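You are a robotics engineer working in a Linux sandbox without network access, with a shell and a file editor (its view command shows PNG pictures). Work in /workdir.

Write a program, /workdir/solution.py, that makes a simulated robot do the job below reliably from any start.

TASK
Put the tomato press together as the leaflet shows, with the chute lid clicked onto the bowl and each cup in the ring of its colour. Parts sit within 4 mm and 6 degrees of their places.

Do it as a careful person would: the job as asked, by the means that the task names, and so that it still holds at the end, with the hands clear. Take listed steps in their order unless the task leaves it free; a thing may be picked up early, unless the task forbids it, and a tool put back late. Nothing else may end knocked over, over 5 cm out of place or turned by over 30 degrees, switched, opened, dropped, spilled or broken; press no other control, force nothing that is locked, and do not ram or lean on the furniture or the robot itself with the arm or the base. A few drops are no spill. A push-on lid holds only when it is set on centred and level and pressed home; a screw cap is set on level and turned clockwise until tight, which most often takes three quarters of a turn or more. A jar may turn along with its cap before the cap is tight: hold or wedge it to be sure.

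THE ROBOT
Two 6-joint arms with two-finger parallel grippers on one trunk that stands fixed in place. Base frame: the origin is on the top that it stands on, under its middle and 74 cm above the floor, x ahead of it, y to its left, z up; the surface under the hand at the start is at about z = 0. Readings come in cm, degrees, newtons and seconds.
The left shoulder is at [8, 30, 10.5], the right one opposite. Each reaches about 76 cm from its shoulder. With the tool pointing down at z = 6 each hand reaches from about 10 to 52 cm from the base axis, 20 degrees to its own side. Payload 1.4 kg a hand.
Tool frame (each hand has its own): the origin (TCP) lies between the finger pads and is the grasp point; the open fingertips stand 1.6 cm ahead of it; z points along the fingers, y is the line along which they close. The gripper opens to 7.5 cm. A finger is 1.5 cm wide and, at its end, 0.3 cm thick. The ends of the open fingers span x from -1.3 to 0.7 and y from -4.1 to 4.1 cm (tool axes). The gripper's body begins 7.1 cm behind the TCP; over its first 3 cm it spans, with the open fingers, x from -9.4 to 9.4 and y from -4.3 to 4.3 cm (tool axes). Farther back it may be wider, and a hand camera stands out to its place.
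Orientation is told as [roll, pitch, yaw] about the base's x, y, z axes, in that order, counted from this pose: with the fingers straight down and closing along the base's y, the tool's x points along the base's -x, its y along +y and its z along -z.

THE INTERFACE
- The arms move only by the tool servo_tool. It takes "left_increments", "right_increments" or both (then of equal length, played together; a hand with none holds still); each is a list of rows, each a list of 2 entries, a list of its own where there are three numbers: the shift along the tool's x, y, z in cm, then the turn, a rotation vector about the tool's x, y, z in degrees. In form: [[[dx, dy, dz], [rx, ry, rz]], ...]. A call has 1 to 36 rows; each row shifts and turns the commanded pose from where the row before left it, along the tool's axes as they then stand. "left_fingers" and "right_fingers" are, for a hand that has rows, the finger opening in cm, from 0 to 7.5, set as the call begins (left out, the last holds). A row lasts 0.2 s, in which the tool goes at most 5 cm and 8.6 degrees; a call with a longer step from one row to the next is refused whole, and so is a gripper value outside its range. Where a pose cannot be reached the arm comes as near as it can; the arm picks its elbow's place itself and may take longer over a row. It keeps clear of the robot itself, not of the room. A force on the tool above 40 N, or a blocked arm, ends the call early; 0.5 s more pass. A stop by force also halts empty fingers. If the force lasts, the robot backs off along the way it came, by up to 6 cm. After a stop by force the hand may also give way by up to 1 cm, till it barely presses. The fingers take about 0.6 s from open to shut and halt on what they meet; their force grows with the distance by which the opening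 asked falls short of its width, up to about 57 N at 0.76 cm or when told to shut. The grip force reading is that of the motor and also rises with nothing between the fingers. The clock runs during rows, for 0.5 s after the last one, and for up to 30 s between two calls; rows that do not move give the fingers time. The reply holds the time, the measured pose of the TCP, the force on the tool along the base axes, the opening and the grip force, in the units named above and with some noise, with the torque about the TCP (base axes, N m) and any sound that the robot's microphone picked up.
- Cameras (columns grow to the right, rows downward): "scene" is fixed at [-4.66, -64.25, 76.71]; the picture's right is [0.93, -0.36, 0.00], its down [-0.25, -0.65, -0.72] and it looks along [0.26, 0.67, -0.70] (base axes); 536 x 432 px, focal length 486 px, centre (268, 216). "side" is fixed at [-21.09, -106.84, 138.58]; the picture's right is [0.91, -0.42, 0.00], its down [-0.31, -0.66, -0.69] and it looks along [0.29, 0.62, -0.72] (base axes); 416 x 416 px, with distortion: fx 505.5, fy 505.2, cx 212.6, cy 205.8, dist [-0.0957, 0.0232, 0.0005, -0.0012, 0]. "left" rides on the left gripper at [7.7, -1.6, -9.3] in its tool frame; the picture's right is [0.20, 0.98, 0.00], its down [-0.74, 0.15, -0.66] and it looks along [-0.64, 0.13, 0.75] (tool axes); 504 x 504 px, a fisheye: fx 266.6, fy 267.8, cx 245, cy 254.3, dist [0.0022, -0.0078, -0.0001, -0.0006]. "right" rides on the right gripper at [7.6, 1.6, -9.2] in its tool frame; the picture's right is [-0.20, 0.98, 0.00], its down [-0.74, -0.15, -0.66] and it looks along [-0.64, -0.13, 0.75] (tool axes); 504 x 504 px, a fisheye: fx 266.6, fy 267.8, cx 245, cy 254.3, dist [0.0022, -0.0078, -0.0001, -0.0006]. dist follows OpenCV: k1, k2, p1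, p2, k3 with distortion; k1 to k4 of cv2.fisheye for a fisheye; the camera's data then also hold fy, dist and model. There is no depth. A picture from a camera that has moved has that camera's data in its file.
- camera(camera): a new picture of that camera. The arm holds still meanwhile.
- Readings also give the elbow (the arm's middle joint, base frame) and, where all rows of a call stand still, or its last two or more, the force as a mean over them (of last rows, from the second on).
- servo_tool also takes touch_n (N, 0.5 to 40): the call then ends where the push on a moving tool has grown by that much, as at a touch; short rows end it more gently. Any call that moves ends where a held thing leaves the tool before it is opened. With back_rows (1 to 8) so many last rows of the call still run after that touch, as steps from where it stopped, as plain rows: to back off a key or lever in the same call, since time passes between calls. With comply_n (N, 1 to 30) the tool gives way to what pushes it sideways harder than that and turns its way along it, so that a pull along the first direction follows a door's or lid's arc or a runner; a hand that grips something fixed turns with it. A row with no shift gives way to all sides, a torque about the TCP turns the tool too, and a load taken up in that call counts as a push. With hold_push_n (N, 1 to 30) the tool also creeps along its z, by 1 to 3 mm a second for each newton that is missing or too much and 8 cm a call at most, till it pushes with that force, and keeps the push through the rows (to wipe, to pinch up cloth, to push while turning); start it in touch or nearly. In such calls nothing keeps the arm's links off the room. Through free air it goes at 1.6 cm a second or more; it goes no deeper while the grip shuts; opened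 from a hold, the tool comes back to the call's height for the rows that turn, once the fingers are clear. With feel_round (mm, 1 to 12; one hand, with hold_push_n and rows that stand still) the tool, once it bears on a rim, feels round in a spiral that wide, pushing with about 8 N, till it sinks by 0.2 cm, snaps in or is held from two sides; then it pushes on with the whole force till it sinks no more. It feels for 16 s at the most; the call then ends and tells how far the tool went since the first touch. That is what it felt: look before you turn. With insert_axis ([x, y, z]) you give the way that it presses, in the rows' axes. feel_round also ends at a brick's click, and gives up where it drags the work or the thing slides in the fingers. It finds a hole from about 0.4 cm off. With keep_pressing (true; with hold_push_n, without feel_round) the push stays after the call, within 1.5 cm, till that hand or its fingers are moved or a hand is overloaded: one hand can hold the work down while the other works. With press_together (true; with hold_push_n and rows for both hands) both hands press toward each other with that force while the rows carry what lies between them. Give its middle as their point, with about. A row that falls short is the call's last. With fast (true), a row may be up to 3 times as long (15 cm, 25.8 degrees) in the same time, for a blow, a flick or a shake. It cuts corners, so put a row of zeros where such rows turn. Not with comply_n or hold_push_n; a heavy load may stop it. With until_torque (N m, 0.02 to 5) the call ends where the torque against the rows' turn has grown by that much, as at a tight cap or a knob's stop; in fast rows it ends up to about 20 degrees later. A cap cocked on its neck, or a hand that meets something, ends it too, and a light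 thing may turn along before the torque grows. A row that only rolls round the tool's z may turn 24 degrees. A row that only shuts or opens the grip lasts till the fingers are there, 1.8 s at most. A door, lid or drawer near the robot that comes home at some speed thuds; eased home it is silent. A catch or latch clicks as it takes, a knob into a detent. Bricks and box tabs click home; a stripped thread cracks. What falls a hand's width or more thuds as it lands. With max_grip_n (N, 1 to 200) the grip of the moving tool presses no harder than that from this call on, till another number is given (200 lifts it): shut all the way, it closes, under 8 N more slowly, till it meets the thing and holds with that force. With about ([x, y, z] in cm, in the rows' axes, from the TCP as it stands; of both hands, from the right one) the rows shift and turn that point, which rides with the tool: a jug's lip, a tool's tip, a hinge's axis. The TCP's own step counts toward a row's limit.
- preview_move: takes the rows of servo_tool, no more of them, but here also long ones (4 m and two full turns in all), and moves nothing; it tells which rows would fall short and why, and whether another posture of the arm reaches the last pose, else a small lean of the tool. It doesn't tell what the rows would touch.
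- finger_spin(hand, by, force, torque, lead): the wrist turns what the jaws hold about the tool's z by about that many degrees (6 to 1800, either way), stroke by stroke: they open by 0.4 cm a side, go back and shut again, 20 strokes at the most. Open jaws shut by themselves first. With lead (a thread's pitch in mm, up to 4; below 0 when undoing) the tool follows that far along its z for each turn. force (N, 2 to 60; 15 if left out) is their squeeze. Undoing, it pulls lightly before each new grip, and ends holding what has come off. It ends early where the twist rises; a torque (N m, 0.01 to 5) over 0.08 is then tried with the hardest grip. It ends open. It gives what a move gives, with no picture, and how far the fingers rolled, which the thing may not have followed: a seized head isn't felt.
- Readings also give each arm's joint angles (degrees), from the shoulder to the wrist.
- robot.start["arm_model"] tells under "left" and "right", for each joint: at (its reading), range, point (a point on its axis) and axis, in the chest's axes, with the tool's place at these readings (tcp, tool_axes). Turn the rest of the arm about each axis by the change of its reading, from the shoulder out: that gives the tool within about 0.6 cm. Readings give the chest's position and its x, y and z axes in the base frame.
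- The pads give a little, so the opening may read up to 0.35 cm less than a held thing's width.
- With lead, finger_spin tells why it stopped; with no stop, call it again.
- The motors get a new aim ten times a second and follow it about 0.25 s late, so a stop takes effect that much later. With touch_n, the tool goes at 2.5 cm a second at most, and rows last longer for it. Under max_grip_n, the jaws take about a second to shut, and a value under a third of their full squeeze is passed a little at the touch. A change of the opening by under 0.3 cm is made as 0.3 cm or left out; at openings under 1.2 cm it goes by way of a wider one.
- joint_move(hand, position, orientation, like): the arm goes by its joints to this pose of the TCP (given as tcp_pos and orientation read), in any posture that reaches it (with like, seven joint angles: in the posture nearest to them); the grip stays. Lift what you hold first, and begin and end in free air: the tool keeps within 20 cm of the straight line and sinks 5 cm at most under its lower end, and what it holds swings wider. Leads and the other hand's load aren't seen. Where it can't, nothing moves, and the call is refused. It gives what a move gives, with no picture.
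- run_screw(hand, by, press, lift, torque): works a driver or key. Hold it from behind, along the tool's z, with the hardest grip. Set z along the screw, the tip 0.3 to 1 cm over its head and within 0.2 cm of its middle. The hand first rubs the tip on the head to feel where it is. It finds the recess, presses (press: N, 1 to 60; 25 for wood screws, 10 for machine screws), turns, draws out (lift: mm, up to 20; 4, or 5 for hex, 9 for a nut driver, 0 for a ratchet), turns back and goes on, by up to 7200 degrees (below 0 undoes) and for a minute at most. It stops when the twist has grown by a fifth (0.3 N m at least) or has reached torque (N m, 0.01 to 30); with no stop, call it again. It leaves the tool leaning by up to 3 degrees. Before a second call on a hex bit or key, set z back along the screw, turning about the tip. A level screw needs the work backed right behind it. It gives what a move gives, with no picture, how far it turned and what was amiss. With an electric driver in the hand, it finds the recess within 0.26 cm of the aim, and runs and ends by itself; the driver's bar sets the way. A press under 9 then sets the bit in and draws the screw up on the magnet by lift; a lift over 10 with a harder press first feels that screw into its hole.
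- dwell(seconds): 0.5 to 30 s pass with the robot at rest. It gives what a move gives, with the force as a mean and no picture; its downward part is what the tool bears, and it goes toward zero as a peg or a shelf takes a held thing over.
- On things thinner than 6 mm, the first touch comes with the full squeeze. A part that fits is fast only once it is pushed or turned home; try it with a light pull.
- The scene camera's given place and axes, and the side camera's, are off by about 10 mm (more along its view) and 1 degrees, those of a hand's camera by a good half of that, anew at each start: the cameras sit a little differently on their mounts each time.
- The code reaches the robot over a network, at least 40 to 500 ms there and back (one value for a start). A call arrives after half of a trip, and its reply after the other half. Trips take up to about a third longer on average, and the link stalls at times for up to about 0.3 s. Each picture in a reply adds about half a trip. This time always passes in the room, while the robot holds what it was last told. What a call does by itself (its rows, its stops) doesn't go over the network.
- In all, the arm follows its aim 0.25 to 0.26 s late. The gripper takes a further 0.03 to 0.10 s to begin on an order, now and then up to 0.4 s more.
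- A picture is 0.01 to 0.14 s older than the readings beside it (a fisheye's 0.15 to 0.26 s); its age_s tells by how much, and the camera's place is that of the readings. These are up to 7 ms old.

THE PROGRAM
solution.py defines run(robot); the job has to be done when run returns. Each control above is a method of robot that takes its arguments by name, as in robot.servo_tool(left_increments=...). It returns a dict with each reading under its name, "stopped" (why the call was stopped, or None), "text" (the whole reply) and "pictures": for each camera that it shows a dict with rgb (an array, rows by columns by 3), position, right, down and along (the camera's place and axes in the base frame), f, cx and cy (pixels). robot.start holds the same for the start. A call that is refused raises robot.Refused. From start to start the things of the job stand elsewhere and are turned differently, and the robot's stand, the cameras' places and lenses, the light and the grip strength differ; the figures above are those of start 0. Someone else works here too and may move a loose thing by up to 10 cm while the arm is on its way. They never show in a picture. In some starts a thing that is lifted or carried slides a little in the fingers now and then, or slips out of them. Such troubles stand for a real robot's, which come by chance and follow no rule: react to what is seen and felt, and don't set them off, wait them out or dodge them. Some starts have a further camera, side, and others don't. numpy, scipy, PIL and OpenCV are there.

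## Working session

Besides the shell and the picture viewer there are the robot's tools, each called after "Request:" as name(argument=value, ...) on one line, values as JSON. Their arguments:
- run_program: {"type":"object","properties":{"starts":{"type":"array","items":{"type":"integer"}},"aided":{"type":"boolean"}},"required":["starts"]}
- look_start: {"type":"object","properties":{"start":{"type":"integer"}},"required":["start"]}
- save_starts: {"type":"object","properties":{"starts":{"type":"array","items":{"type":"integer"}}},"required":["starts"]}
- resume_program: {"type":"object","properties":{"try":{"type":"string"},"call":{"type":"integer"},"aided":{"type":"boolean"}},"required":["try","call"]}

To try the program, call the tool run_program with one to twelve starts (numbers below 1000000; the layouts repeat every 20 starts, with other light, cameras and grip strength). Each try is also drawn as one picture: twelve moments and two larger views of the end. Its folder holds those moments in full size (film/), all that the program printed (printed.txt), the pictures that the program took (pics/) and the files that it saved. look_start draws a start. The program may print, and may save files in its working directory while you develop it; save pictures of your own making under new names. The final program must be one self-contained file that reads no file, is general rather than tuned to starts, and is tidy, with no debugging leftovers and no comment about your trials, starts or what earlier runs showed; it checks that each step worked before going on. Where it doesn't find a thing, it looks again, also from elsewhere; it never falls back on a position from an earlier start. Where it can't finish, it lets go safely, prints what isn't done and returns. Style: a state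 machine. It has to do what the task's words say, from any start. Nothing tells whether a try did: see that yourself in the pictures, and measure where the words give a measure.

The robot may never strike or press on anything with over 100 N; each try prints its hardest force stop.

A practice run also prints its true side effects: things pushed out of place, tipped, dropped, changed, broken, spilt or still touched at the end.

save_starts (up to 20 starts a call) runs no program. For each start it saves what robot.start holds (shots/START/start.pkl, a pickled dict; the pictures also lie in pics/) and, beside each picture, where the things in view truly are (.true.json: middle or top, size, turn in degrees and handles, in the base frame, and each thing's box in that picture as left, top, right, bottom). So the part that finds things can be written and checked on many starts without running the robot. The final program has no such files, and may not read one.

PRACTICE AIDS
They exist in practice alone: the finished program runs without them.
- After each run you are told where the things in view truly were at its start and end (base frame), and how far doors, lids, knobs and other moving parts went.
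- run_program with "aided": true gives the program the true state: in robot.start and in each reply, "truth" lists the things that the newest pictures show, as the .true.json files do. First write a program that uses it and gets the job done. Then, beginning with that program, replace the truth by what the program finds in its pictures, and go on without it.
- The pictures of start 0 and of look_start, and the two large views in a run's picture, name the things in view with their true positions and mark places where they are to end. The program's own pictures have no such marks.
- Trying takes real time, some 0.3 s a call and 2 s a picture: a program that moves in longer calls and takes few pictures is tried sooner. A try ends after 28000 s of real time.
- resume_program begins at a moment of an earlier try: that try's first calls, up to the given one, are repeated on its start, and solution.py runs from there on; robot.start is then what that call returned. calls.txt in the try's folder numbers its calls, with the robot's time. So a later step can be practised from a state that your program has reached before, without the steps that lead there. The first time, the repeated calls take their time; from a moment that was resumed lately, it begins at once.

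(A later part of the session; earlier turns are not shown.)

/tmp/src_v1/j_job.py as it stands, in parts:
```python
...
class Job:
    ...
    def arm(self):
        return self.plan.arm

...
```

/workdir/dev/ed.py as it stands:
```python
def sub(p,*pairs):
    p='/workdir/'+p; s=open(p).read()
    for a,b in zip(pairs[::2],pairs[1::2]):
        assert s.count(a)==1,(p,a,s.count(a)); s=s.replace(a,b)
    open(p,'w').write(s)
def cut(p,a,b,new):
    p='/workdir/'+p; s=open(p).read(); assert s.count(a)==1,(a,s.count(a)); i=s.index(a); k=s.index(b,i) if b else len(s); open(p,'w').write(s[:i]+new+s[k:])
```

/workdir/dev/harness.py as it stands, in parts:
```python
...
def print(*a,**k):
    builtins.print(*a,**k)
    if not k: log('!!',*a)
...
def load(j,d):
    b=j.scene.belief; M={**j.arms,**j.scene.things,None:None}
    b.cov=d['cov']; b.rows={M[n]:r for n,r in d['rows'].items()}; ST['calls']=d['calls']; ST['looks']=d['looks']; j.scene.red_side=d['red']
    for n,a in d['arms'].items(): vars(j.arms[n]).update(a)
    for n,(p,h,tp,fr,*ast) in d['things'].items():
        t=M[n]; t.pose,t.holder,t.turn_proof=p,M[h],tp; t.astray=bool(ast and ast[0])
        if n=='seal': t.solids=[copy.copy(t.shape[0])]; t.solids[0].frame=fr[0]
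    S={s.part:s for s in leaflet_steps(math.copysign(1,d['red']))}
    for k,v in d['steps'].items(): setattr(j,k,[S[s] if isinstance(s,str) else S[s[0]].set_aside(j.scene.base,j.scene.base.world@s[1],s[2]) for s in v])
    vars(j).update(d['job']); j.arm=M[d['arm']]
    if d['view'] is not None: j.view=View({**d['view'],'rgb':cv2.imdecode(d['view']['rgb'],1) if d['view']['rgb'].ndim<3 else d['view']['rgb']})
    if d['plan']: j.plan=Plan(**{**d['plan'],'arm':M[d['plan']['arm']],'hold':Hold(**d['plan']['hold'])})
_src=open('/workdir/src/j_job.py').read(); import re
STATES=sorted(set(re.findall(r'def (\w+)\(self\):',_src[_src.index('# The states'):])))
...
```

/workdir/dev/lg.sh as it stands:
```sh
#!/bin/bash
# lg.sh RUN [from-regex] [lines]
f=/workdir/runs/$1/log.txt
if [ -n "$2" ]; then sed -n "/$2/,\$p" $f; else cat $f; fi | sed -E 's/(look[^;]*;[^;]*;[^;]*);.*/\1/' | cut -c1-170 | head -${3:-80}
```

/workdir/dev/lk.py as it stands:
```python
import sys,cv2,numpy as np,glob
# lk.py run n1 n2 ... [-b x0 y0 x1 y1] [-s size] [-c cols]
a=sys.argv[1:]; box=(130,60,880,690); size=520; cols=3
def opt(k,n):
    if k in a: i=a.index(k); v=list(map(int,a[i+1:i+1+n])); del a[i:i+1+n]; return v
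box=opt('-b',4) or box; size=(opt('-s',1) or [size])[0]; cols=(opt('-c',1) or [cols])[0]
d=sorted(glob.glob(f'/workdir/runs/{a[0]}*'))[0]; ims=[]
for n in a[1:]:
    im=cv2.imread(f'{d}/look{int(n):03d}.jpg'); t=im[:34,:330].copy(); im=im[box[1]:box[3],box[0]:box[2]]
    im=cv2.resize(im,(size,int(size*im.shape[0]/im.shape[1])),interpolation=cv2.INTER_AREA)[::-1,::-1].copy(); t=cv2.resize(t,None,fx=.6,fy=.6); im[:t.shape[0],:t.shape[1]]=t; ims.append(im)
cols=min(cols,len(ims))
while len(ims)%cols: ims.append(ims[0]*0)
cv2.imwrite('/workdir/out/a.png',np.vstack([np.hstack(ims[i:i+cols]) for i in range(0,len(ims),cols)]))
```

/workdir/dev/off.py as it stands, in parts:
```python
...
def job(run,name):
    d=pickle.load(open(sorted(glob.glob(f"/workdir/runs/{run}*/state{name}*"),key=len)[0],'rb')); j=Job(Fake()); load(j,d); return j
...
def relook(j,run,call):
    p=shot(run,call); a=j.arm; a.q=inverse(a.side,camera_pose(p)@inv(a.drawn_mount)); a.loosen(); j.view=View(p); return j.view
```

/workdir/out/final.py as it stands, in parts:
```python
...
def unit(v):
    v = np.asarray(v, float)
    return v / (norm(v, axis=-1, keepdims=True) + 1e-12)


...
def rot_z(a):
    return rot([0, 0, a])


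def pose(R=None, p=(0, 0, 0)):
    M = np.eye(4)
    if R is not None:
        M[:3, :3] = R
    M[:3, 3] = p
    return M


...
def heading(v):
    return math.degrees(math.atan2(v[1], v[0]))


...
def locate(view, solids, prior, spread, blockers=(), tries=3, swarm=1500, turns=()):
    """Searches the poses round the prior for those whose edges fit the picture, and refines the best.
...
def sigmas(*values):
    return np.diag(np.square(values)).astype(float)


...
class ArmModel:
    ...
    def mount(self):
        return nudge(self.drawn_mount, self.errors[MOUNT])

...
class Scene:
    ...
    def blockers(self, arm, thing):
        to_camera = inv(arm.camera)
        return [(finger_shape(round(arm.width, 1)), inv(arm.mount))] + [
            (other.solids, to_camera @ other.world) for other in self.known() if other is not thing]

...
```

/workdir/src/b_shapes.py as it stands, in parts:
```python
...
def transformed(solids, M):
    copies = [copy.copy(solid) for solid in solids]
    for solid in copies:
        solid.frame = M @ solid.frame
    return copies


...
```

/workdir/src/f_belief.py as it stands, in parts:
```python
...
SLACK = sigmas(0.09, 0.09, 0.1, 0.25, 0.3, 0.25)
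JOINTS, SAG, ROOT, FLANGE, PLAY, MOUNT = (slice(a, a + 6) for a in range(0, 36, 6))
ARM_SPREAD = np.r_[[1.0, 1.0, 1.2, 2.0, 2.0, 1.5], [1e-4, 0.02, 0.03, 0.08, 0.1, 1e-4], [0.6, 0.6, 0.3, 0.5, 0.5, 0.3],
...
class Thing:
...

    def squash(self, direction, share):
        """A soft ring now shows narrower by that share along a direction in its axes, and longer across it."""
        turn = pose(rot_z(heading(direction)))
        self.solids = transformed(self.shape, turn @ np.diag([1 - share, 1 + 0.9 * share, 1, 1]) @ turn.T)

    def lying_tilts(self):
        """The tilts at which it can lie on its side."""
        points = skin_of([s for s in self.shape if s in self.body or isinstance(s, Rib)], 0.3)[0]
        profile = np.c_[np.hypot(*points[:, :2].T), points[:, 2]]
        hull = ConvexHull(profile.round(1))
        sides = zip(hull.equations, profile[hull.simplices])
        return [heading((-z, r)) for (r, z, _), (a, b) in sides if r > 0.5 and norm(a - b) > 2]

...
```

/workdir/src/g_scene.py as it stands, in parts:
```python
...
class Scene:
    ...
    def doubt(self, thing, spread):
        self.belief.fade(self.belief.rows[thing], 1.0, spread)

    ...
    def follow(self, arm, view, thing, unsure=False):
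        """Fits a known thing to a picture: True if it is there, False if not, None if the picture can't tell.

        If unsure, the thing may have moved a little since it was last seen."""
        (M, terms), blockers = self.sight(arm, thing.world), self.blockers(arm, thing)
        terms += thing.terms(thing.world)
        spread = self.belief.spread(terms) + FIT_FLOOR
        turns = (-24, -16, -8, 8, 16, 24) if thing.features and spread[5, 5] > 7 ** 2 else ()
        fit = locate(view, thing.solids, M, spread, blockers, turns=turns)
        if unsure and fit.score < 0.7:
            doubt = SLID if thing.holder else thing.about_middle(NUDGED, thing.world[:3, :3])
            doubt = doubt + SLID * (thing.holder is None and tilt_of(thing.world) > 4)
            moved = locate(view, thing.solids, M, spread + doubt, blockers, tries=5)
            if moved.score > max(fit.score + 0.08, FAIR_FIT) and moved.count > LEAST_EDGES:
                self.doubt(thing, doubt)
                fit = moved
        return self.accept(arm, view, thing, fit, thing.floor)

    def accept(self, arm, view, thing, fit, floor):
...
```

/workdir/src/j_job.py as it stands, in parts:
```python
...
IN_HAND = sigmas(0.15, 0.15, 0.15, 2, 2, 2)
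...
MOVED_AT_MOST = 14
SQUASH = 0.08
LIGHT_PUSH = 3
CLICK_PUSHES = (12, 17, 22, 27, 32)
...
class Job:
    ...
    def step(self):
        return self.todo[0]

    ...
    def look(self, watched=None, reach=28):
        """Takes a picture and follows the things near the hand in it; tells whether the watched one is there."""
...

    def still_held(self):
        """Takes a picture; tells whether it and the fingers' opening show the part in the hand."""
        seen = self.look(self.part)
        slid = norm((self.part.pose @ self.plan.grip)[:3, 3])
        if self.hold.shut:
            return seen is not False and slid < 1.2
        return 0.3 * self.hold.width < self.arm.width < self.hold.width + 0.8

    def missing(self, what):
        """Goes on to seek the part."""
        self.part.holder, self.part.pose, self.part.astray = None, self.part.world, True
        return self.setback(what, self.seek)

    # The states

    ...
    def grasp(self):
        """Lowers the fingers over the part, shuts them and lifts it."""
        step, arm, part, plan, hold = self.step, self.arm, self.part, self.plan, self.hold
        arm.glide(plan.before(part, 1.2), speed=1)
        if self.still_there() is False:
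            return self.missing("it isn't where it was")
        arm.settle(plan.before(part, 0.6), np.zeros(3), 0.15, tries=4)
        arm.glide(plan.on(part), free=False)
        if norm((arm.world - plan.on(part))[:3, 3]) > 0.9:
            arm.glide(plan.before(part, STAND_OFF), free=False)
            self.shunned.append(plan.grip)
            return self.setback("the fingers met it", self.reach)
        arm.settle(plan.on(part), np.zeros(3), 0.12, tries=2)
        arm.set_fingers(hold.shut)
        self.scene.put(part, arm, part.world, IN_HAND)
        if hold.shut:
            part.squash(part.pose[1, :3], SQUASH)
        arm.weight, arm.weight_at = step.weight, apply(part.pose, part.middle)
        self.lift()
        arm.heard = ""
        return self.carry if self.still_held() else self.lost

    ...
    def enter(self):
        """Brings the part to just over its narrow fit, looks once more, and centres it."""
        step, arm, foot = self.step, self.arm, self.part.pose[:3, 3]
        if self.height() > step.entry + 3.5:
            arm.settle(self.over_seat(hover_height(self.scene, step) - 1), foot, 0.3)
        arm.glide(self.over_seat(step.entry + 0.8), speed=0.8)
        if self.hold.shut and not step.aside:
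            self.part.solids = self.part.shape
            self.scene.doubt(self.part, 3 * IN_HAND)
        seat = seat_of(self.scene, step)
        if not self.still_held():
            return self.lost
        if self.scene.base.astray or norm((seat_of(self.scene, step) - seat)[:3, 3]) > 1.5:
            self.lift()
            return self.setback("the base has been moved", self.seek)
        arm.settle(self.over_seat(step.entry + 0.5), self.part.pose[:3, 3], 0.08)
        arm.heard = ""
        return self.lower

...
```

```bash
cd /workdir; for s in 19 18 2; do dev/lg.sh 020_start$s 'grasp.*seal' 36 | grep -v -E '^    move.*w 5' | cut -c1-130; echo; done; dev/lg.sh 020_start9 'carry.*seal' 60 | cut -c1-130
```

```text
grasp #81 seal 411s
  look20#83 l True seal 0.81/107 d0.07 a0.2; green cup 0.78/84 d0.20 a0.5; red cup 0.65/43 d0.06 a0.3
     truth -16.79 -6.64 1.00 [0.4, 1.6] tilt 0 yaw -89.0 | est -16.75 -6.73 0.99 yaw -101
    fingers 4.00 -> 3.98 1.0
    move#87 l n5 err -0.36 -0.02 -0.19 dq 0.5 F [0.2, 0.6, -3.6] w 3.96
  look21#88 l True seal 0.79/99 d0.10 a1.6; green cup 0.81/65 d0.09 a0.3; red cup 0.70/43 d0.05 a0.3
     inhand -0.02 0.10 -0.08 -1.64 -0.02 -0.25 | off seat -16.64 -6.95 -8.29 tilt 1.6 yaw -100.6
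     truth -16.81 -6.84 2.80 [2.2, 3.4] tilt 1 yaw -88.0 | est -16.62 -6.95 2.71 yaw -101
carry #88 seal 433s
    move#89 l n28 err -0.08 -0.32 -0.04 dq 0.7 F [-6.6, 3.2, -3.7] w 3.96
  look22#90 l True seal 0.73/97 d0.05 a0.5; green cup 0.82/25 d0.21 a0.1; red cup 0.71/92 d0.20 a0.1
     inhand -0.01 0.06 -0.07 -2.06 -0.09 0.66 | off seat 0.40 -0.23 6.89 tilt 0.1 yaw -49.1
     truth 0.29 -0.31 18.00 [17.3, 18.7] tilt 2 yaw -37.0 | est 0.40 -0.23 17.89 yaw -49
  plan left tilt 18 drop 0.0 cost 14.8
enter #90 seal 450s
    move#91 l n3 err 0.06 -0.12 -0.08 dq 0.4 F [5.4, -4.8, 3.1] w 3.96
    move#92 l n6 err 0.04 -0.07 -0.02 dq 0.2 F [5.3, -4.7, 2.1] w 4.2
  look23#93 l True seal 0.67/54 d0.11 a1.9; green cup 0.86/31 d0.19 a0.1; red cup 0.75/114 d0.16 a0.1
     inhand -0.03 0.17 -0.10 -0.62 -1.31 0.70 | off seat 0.15 0.09 2.02 tilt 1.9 yaw -50.1
     truth 0.01 0.01 13.20 [12.5, 13.9] tilt 2 yaw -38.0 | est 0.13 0.09 13.02 yaw -50
    move#94 l n3 err -0.11 0.04 -0.05 dq 0.2 F [-5.3, 3.4, 1.3] w 4.2
    move#95 l n2 err -0.01 0.07 0.03 dq 0.1 F [-4.4, 2.6, -0.5] w 4.2
lower #95 seal 471s
    move#96 l n6 err -0.04 -0.21 0.40 dq 0.7 F [4.9, -1.4, 3.3] w 4.2 push 0
    move#97 l n3 err -0.01 -0.11 -0.18 dq 0.4 F [1.3, -0.2, 5.1] w 4.2 push 3
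release #97 seal 480s
    fingers 5.24 -> 5.06 0.1
check #99 seal 487s
  look24#100 l True seal 0.77/37 d0.17 a0.8; green cup 0.72/32 d0.06 a0.1; red cup 0.71/100 d0.14 a0.1
     off seat 0.00 -0.03 -0.04 tilt 0.7 yaw -50.2
     truth -0.09 0.01 11.10 [10.5, 11.7] tilt 0 yaw -38.0 | est 0.01 -0.03 10.96 yaw -50
choose #100 cage 490s

grasp #81 seal 406s
  look20#83 l True seal 0.82/107 d0.18 a0.0; green cup 0.88/35 d0.07 a0.1; base 0.76/65 d0.03 a0.0
     truth -19.95 -13.07 1.00 [0.4, 1.6] tilt 0 yaw -1.0 | est -19.92 -13.14 0.95 yaw -46
    fingers 4.00 -> 3.98 0.9
    move#87 l n5 err -0.24 -0.12 -0.10 dq 0.3 F [-1.4, 0.0, -3.6] w 3.98
  look21#88 l True seal 0.74/102 d0.35 a1.6; green cup 0.67/28 d0.17 a0.1; base 0.74/49 d0.13 a0.1
     inhand 0.06 0.31 -0.05 -1.22 0.57 0.28 | off seat -19.64 -13.10 -8.38 tilt 1.5 yaw -45.5
     truth -19.86 -13.17 2.90 [2.2, 3.5] tilt 0 yaw -1.0 | est -19.62 -13.09 2.62 yaw -45
carry #88 seal 427s
    move#89 l n32 err -0.04 -0.36 -0.09 dq 0.9 F [-5.8, 2.4, -4.4] w 3.98
  look22#90 l True seal 0.70/101 d0.03 a0.5; green cup 0.79/62 d0.23 a0.2; red cup 0.65/69 d0.17 a0.2
     inhand 0.06 0.28 -0.03 -1.70 0.60 0.48 | off seat 0.40 -0.17 6.81 tilt 0.7 yaw 0.2
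     truth 0.34 -0.41 18.10 [17.4, 18.8] tilt 2 yaw 45.0 | est 0.39 -0.17 17.81 yaw 0
  plan left tilt 14 drop 0.0 cost 15.6
enter #90 seal 445s
    move#91 l n3 err 0.13 -0.21 -0.08 dq 0.4 F [6.4, -1.5, 3.8] w 3.98
    move#92 l n6 err -0.07 0.08 0.00 dq 0.5 F [4.3, -2.7, 3.1] w 4.28
  look23#93 l True seal 0.76/72 d0.14 a2.5; green cup 0.87/60 d0.15 a0.2; red cup 0.90/76 d0.11 a0.4
     inhand 0.04 0.20 0.07 0.70 -0.06 0.50 | off seat -0.03 -0.20 2.18 tilt 2.9 yaw -0.2
     truth -0.06 -0.39 13.40 [12.7, 14.1] tilt 2 yaw 44.0 | est -0.04 -0.23 13.18 yaw -0
    move#94 l n3 err -0.04 0.10 -0.05 dq 0.3 F [-6.3, 1.8, 0.6] w 4.28
    move#95 l n2 err -0.08 -0.06 0.15 dq 0.3 F [-5.5, 2.4, 0.8] w 4.28
    move#96 l n2 err 0.08 0.07 0.05 dq 0.1 F [-1.6, -0.4, 0.4] w 4.28
    move#97 l n2 err -0.05 -0.08 0.07 dq 0.2 F [-1.7, 0.9, 0.3] w 4.28
lower #97 seal 470s
    move#98 l n6 err 0.11 -0.10 0.11 dq 0.3 F [2.5, -1.3, 2.1] w 4.28 push 0
    move#99 l n2 err 0.07 -0.15 0.07 dq 0.2 F [2.5, -0.7, 2.5] w 4.28 push 0
release #99 seal 477s
    fingers 5.24 -> 5.27 0.0
check #101 seal 482s
  look24#102 l True seal 0.89/64 d0.20 a0.4; green cup 0.82/61 d0.20 a0.3; red cup 0.81/69 d0.08 a0.2
     off seat -0.01 0.01 -0.11 tilt 0.2 yaw -0.1

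grasp #90 seal 474s
  look26#92 l True seal 0.82/104 d0.12 a0.0; base 0.91/88 d0.08 a0.0; sieve 0.71/96 d0.06 a0.2
     truth -20.27 -6.09 1.00 [0.4, 1.6] tilt 0 yaw 178.0 | est -20.22 -6.28 0.92 yaw -121
    fingers 4.00 -> 4.03 1.4
    move#96 l n5 err -0.02 0.05 0.01 dq 0.4 F [-0.6, -1.0, -4.1] w 4.03
  look27#97 l True seal 0.76/94 d0.19 a1.9; base 0.94/82 d0.06 a0.0; sieve 0.75/101 d0.06 a0.1
     inhand -0.04 -0.10 -0.04 1.42 -1.35 0.50 | off seat -20.35 -6.25 -8.17 tilt 1.8 yaw -120.6
     truth -20.27 -6.09 3.00 [2.4, 3.6] tilt 0 yaw 178.0 | est -20.36 -6.23 2.83 yaw -121
carry #97 seal 505s
    move#98 l n34 err 0.02 -0.05 -0.02 dq 1.0 F [-5.9, 5.1, -4.9] w 4.03
  look28#99 l True seal 0.74/93 d0.02 a0.3; green cup 0.57/20 d0.15 a0.1; red cup 0.66/91 d0.39 a0.6
     inhand -0.04 -0.09 -0.04 1.66 -1.20 1.77 | off seat 0.02 0.13 6.87 tilt 0.1 yaw 151.8
     truth -0.08 0.11 18.10 [17.4, 18.8] tilt 2 yaw 90.0 | est 0.02 0.13 17.87 yaw 152
  plan left tilt 22 drop 0.0 cost 14.3
enter #99 seal 525s
    move#100 l n3 err 0.16 0.10 0.04 dq 0.3 F [5.4, -6.5, 4.1] w 4.03
    move#101 l n6 err -0.15 -0.03 -0.02 dq 0.2 F [3.9, -3.4, 1.3] w 4.29
  look29#102 l True seal 0.75/19 d0.05 a1.9; green cup 0.82/36 d0.32 a0.1; red cup 0.72/111 d0.20 a0.1
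     inhand -0.01 -0.08 -0.00 1.06 0.55 1.84 | off seat 0.06 -0.17 2.12 tilt 2.2 yaw 150.2
     truth -0.00 -0.19 13.20 [12.5, 13.9] tilt 2 yaw 88.0 | est 0.04 -0.17 13.12 yaw 150
    move#103 l n3 err 0.18 0.02 -0.01 dq 0.3 F [-5.1, 5.5, -3.8] w 4.29
    move#104 l n2 err -0.00 0.02 -0.03 dq 0.2 F [6.4, -4.0, 2.4] w 4.29
lower #104 seal 545s
    move#105 l n6 err 0.04 -0.03 0.02 dq 0.2 F [5.7, -5.2, 3.6] w 4.29 push 0
    move#106 l n2 err 0.04 -0.02 0.12 dq 0.1 F [4.6, -4.7, 3.3] w 4.29 push 0
release #106 seal 551s
    fingers 5.24 -> 5.3 0.0
check #108 seal 555s
  look30#109 l True seal 0.86/24 d0.13 a0.6; green cup 0.75/20 d0.19 a0.1; red cup 0.69/98 d0.03 a0.1
     off seat 0.02 -0.10 0.01 tilt 0.5 yaw 150.1
     truth 0.01 0.01 11.10 [10.5, 11.7] tilt 0 yaw 88.0 | est 0.02 -0.10 11.01 yaw 150
choose #109 cage 558s

carry #87 seal 448s
    move#88 l n26 err 0.27 0.10 -0.09 dq 0.4 F [-4.5, 3.6, -4.0] w 3.93
  look23#89 l True seal 0.67/97 d0.03 a0.5; green cup 0.68/38 d0.14 a0.1; red cup 0.63/87 d0.10 a0.2
     inhand 0.03 -0.17 -0.12 2.95 0.41 2.16 | off seat -0.21 0.11 6.92 tilt 0.2 yaw 131.7
     truth -0.50 -0.06 18.20 [17.5, 18.9] tilt 2 yaw 65.0 | est -0.21 0.11 17.92 yaw 132
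  plan left tilt 14 drop 0.0 cost 14.0
enter #89 seal 467s
    move#90 l n3 err 0.03 -0.07 0.08 dq 0.5 F [6.2, -2.5, 3.2] w 3.93
    move#91 l n6 err -0.04 0.05 0.00 dq 0.4 F [4.3, -1.8, 3.0] w 4.29
  look24#92 l True seal 0.60/58 d0.15 a1.8; green cup 0.80/58 d0.26 a0.6; red cup 0.67/111 d0.21 a0.1
     inhand 0.06 -0.32 -0.09 2.43 2.16 2.25 | off seat 0.05 -0.06 2.07 tilt 2.0 yaw 130.1
     truth -0.32 -0.37 13.30 [12.6, 14.0] tilt 3 yaw 64.0 | est 0.03 -0.05 13.07 yaw 130
    move#93 l n3 err 0.05 -0.01 0.13 dq 0.3 F [0.8, 1.0, 2.9] w 4.29
lower #93 seal 485s
    move#94 l n6 err -0.12 0.05 1.00 dq 1.2 F [2.4, -0.8, 8.0] w 4.29 push 0
    move#95 l n4 err -0.11 0.08 0.88 dq 1.1 F [-1.2, 1.0, 10.2] w 4.29 push 3
feel #95 seal 495s
    move#96 l n8 err -0.12 0.14 0.39 dq 0.6 F [-3.2, 1.6, 2.6] w 4.29 push 3
    move#97 l n8 err -0.19 0.11 0.38 dq 0.7 F [-1.7, 1.2, 3.8] w 4.29 push 3
    move#98 l n8 err -0.27 0.12 0.39 dq 1.0 F [-0.5, -0.7, 4.9] w 4.29 push 3
    move#99 l n8 err -0.37 0.11 0.42 dq 1.0 F [-0.4, -1.4, 4.3] w 4.29 push 3
!! seal: it doesn't go onto its seat
recover #99 seal 520s
    ## servo_tool {} stopped in row 8 (left hand): the held thing left the tool; the commanded pose is now the measured one
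  look25#101 l True seal 0.72/92 d1.22 a5.4; green cup 0.83/57 d0.13 a0.3; red cup 0.67/95 d0.14 a0.1
     inhand 0.17 -1.18 -0.95 -2.96 1.69 2.34 | off seat 0.58 0.56 4.12 tilt 5.2 yaw 129.8
     truth -0.32 -0.37 16.00 [15.3, 16.8] tilt 3 yaw 63.0 | est 0.55 0.52 15.12 yaw 130
lost #101 seal 530s
!! seal: it left the fingers over its seat
release #101 seal 530s
    fingers 5.24 -> 5.24 0.0
    move#103 l n4 err 0.00 -0.08 -0.04 dq 0.5 F [-4.5, 2.5, -4.3] w 5.24 push 0
check #103 seal 536s
  look26#104 l True seal 0.75/63 d0.18 a0.7; green cup 0.65/42 d0.18 a0.1; red cup 0.64/86 d0.07 a0.1
     off seat 0.11 0.04 -0.06 tilt 0.8 yaw 129.8
     truth 0.01 0.01 11.10 [10.5, 11.7] tilt 0 yaw 62.0 | est 0.12 0.05 10.94 yaw 130
choose #104 cage 539s
end 539s {'servo_tool': 349, 'nservo_tool': 72, 'rows': 662, 'joint_move': 4, 'njoint_move': 2, 'camera': 60, 'ncamera': 30} cpu 9
```

```bash
cd /workdir; python dev/lk.py 020_start9 22 23 24 25 -b 150 150 350 350 -s 560 -c 2; grep -E 'look2[2-6]#' runs/020_start9/log.txt
```

```text
  look22#87 l True seal 0.75/96 d0.30 a2.6; base 0.85/114 d0.21 a0.1; cage 0.57/241 d0.08 a0.1; pusher 0.82/112 d0.05 a0.1
  look23#89 l True seal 0.67/97 d0.03 a0.5; green cup 0.68/38 d0.14 a0.1; red cup 0.63/87 d0.10 a0.2; base 0.73/203 d0.15 a0.3; bowl 0.73/272 d0.07 a0.2
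  look24#92 l True seal 0.60/58 d0.15 a1.8; green cup 0.80/58 d0.26 a0.6; red cup 0.67/111 d0.21 a0.1; base 0.75/220 d0.07 a0.3; bowl 0.69/239 d0.07 a0.4; lid 0.70/39 d0.09 a0.1; cage 0.80/29 d0.01 a0.0
  look25#101 l True seal 0.72/92 d1.22 a5.4; green cup 0.83/57 d0.13 a0.3; red cup 0.67/95 d0.14 a0.1; base 0.75/210 d0.05 a0.2; bowl 0.71/268 d0.05 a0.1; cage 0.76/76 d0.04 a0.0
  look26#104 l True seal 0.75/63 d0.18 a0.7; green cup 0.65/42 d0.18 a0.1; red cup 0.64/86 d0.07 a0.1; base 0.76/202 d0.09 a0.2; bowl 0.70/278 d0.04 a0.1
```

View /workdir/out/a.png

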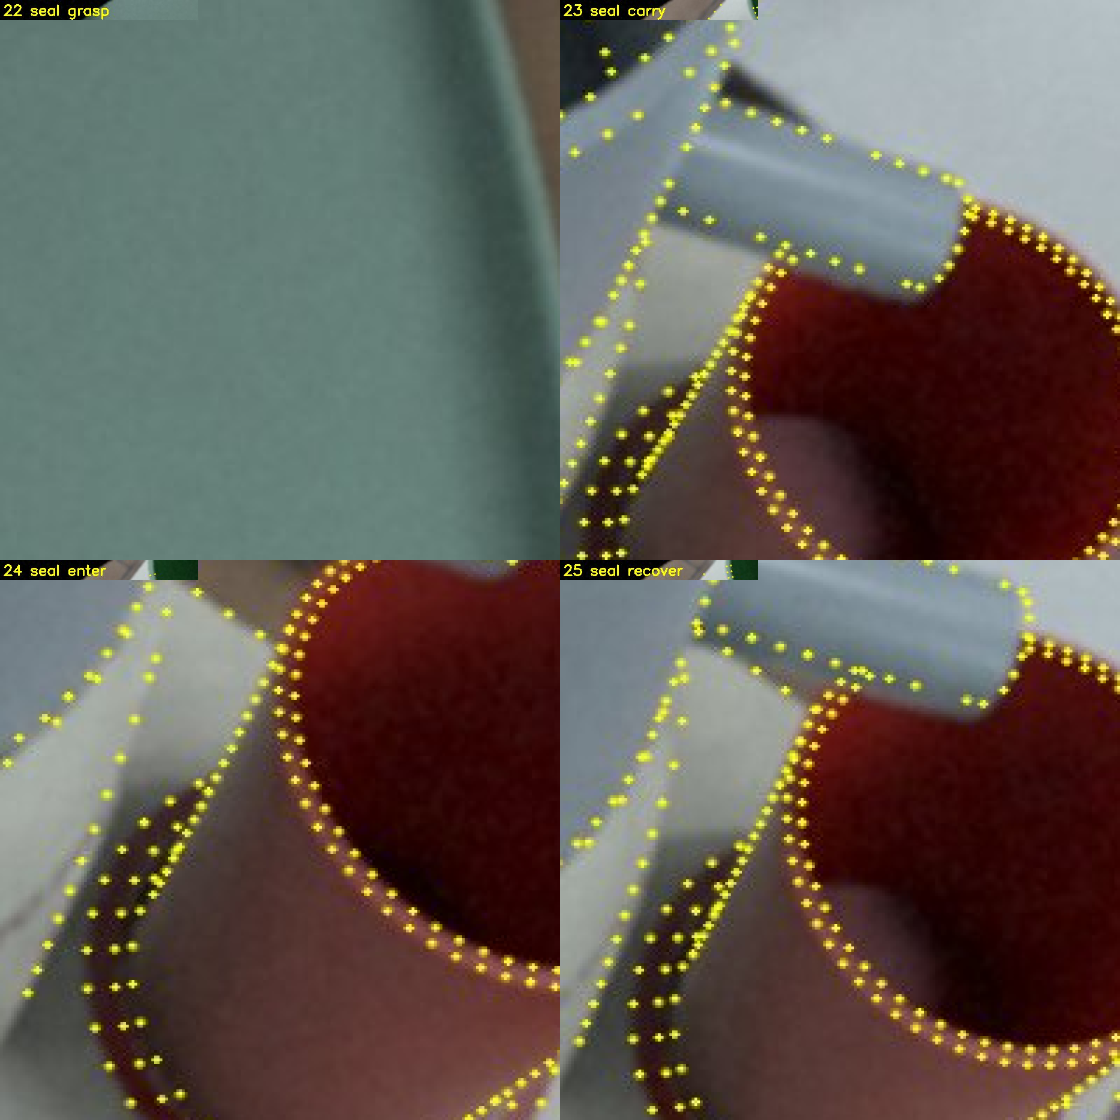

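```bash
cd /workdir; python dev/lk.py 020_start9 21 22 23 24 25 26 -b 150 300 320 470 -s 480 -c 3
```

```text
(no output)
```

View /workdir/out/a.png

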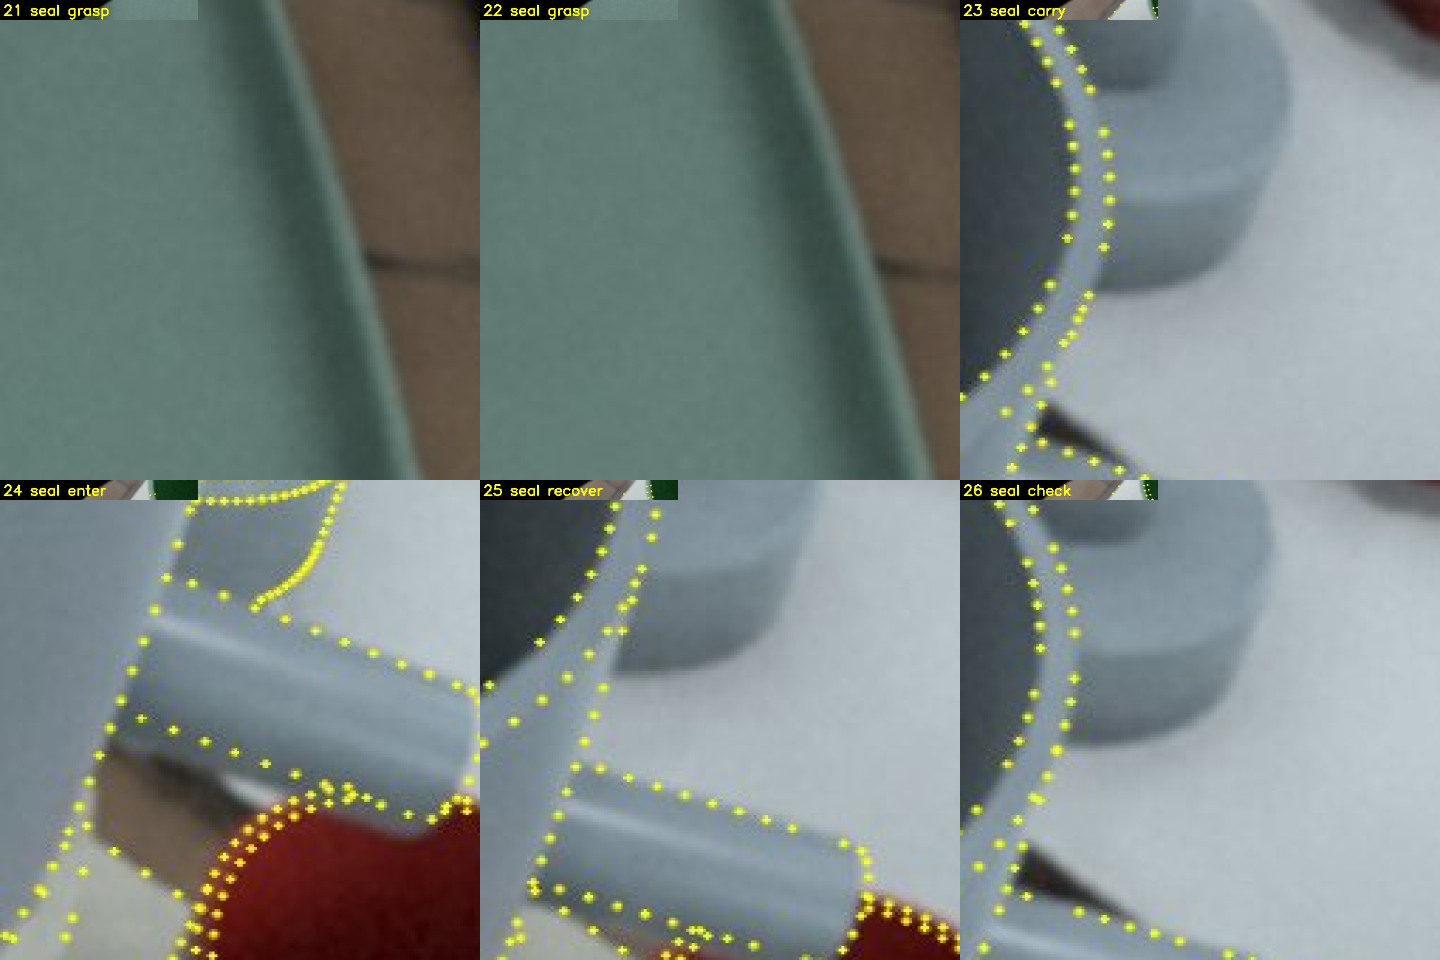

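```bash
cd /workdir; python dev/lk.py 020_start9 21 22 23 24 25 26 -b 340 420 660 740 -s 480 -c 3
```

```text
(no output)
```

View /workdir/out/a.png

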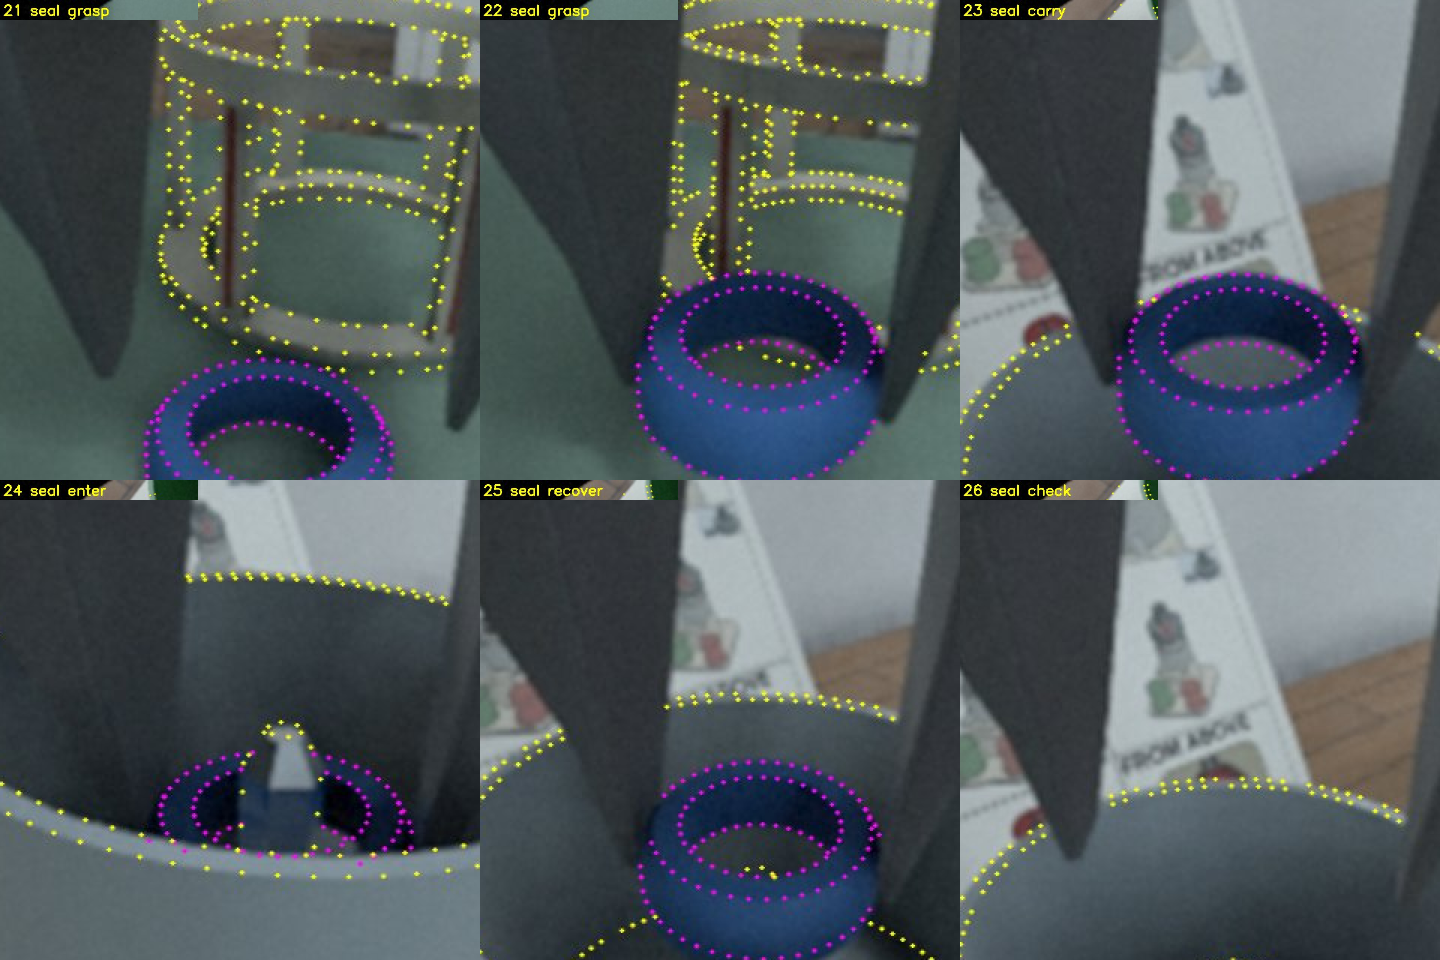

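```bash
cd /workdir/dev; ls ../runs/020_start9/pics | sed -n '20,26p'; cat off.py; cat > t22.py <<'EOF'
from off import *
EOF
```

```text
025_right.png
031_right.json
031_right.png
034_right.json
034_right.png
036_right.json
036_right.png
# offline: load a dumped state
import os,sys; os.makedirs('/tmp/off',exist_ok=True); _cwd=os.getcwd(); os.chdir('/tmp/off')
exec(open('/workdir/dev/harness.py').read()); os.chdir(_cwd)
class Fake:
    def __init__(s): s.start=start(0)
def job(run,name):
    d=pickle.load(open(sorted(glob.glob(f"/workdir/runs/{run}*/state{name}*"),key=len)[0],'rb')); j=Job(Fake()); load(j,d); return j
def pic(run,n):
    f=glob.glob(f'/workdir/runs/{run}*/pics/{n:03d}_*.png')[0]; d=json.load(open(f[:-4]+'.json')); d['rgb']=cv2.imread(f)[:,:,::-1]; return d
def shot(run,call):
    d=min(glob.glob(f"/workdir/runs/{run}*"),key=len); cams=[int(l.split()[0]) for l in open(d+'/calls.txt') if 'camera' in l]
    fs=[f for f in sorted(glob.glob(d+'/pics/*.png')) if not os.path.basename(f).startswith('000')]
    f=fs[len(fs)-len(cams)+cams.index(call)]; p=json.load(open(f[:-4]+'.json')); p['rgb']=cv2.imread(f)[:,:,::-1]; return p
def relook(j,run,call):
    p=shot(run,call); a=j.arm; a.q=inverse(a.side,camera_pose(p)@inv(a.drawn_mount)); a.loosen(); j.view=View(p); return j.view
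```

```bash
cd /workdir/dev; cat > t22.py <<'EOF'
from off import *
R=[]
for run in ['020_start19','020_start18','020_start2','020_start9']:
    for f in sorted(glob.glob(f'/workdir/runs/{run}/state*_enter.pkl')):
        d=pickle.load(open(f,'rb'))
        if d['steps']['todo'][0]!='seal': continue
        c=d['calls']; j=job(run,f'{c:03d}_enter'); v=relook(j,run,c); t=j.part; a=j.arm
        nominal=inv(j.plan.grip); M=inv(a.mount)@nominal; bl=j.scene.blockers(a,t); u=unit(inv(M)[:3,3])
        turn=pose(rot_z(heading(t.pose[1,:3]))); row=[]
        print(run,a.width)
        for sy in (.86,.89,.92,.95):
            line=''
            for sx in (1.0,1.03,1.06,1.09,1.12):
                S=transformed(t.shape,turn@np.diag([sy,sx,1,1])@turn.T); ft=locate(v,S,M,sigmas(.4,.4,.4,3,3,1),bl)
                g=gap(M,ft.pose); line+=f' | {ft.score:.2f} d{g[:3]@u:5.2f} y{(a.mount@ft.pose)[1,3]:5.2f}'
            print(sy,line)
EOF
OMP_NUM_THREADS=1 python t22.py
```

```text
020_start19 3.96
0.86  | 0.74 d 0.66 y-0.08 | 0.71 d 0.60 y-0.07 | 0.68 d 0.55 y-0.07 | 0.65 d 0.50 y-0.07 | 0.62 d 0.42 y-0.06
0.89  | 0.76 d 0.40 y-0.04 | 0.75 d 0.34 y-0.04 | 0.73 d 0.29 y-0.03 | 0.71 d 0.24 y-0.03 | 0.67 d 0.16 y-0.03
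0.92  | 0.72 d 0.13 y-0.01 | 0.74 d 0.06 y-0.00 | 0.73 d-0.01 y 0.00 | 0.73 d-0.08 y 0.01 | 0.72 d-0.14 y 0.02
0.95  | 0.66 d-0.23 y 0.03 | 0.67 d-0.27 y 0.04 | 0.70 d-0.32 y 0.05 | 0.72 d-0.37 y 0.05 | 0.72 d-0.42 y 0.06
020_start18 3.98
0.86  | 0.71 d 0.57 y-0.07 | 0.69 d 0.51 y-0.06 | 0.66 d 0.45 y-0.05 | 0.62 d 0.40 y-0.05 | 0.59 d 0.33 y-0.04
0.89  | 0.73 d 0.28 y-0.03 | 0.72 d 0.21 y-0.02 | 0.70 d 0.15 y-0.01 | 0.68 d 0.09 y-0.00 | 0.66 d 0.04 y 0.00
0.92  | 0.69 d 0.00 y-0.00 | 0.70 d-0.09 y 0.01 | 0.71 d-0.16 y 0.03 | 0.71 d-0.23 y 0.04 | 0.70 d-0.29 y 0.05
0.95  | 0.63 d-0.33 y 0.04 | 0.66 d-0.41 y 0.05 | 0.68 d-0.48 y 0.06 | 0.70 d-0.55 y 0.07 | 0.70 d-0.63 y 0.09
020_start2 4.03
0.86  | 0.71 d 0.62 y-0.07 | 0.70 d 0.57 y-0.06 | 0.67 d 0.51 y-0.06 | 0.65 d 0.46 y-0.06 | 0.63 d 0.37 y-0.06
0.89  | 0.73 d 0.33 y-0.04 | 0.73 d 0.28 y-0.03 | 0.72 d 0.23 y-0.03 | 0.71 d 0.20 y-0.03 | 0.69 d 0.15 y-0.03
0.92  | 0.69 d-0.03 y 0.00 | 0.71 d-0.08 y 0.01 | 0.72 d-0.13 y 0.01 | 0.73 d-0.17 y 0.01 | 0.72 d-0.22 y 0.02
0.95  | 0.63 d-0.41 y 0.03 | 0.66 d-0.44 y 0.04 | 0.68 d-0.48 y 0.04 | 0.70 d-0.53 y 0.05 | 0.72 d-0.56 y 0.05
020_start9 3.93
0.86  | 0.67 d 0.48 y-0.06 | 0.67 d 0.41 y-0.05 | 0.65 d 0.34 y-0.04 | 0.63 d 0.30 y-0.04 | 0.62 d 0.24 y-0.04
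0.89  | 0.65 d 0.20 y-0.03 | 0.67 d 0.13 y-0.02 | 0.66 d 0.06 y-0.01 | 0.65 d 0.01 y-0.00 | 0.63 d-0.05 y 0.00
0.92  | 0.63 d-0.09 y 0.00 | 0.63 d-0.15 y 0.01 | 0.64 d-0.23 y 0.02 | 0.66 d-0.31 y 0.03 | 0.65 d-0.37 y 0.03
0.95  | 0.58 d-0.48 y 0.05 | 0.61 d-0.54 y 0.06 | 0.63 d-0.61 y 0.06 | 0.63 d-0.66 y 0.07 | 0.65 d-0.72 y 0.07
```

```bash
cd /workdir/dev; cat > e1.py <<'EOF'
from ed import *
cut('src/f_belief.py','    def squash(self','    def lying_tilts',
'''    def squash(self, direction):
        """A soft ring now shows narrower along a direction in its axes, and longer across it."""
        turn = pose(rot_z(heading(direction)))
        self.solids = transformed(self.shape, turn @ SQUASHED @ turn.T)

''')
sub('src/f_belief.py','JOINTS, SAG,','SQUASHED = np.diag([0.91, 1.045, 1, 1])\nJOINTS, SAG,')
sub('src/g_scene.py','''        return self.accept(arm, view, thing, fit, thing.floor)
''','''        depth = np.r_[unit(inv(M)[:3, 3]), 0, 0, 0] * (0 if thing.solids is thing.shape else 0.3)
        return self.accept(arm, view, thing, fit, thing.floor + np.outer(depth, depth))
''')
sub('src/j_job.py','SQUASH = 0.08\n','',
'''        if hold.shut:
            part.squash(part.pose[1, :3], SQUASH)
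''','',
'''        if self.hold.shut and not step.aside:
            self.part.solids = self.part.shape
            self.scene.doubt(self.part, 3 * IN_HAND)
''','')
cut('src/j_job.py','    def still_held(self):','    def missing(self',
'''    def still_held(self):
        """Takes a picture; tells whether it and the fingers' opening show the part in the hand.

        A soft ring is oval in the fingers, unless something in it holds them apart."""
        part, hold, width = self.part, self.hold, self.arm.width
        part.solids = part.shape
        if width < hold.shut + 0.1 and hold.shut:
            part.squash(part.pose[1, :3])
        seen = self.look(part)
        if hold.shut:
            return seen is not False and norm((part.pose @ self.plan.grip)[:3, 3]) < 1.2
        return 0.3 * hold.width < width < hold.width + 0.8

''')
sub('dev/harness.py',"        if n=='seal': t.solids=[copy.copy(t.shape[0])]; t.solids[0].frame=fr[0]\n","")
EOF
python e1.py; rm e1.py; cd ..; echo '{"extra":"/workdir/dev/drop.py","chance":0.6}' > dev/cfg.json
```

```text
(no output)
```

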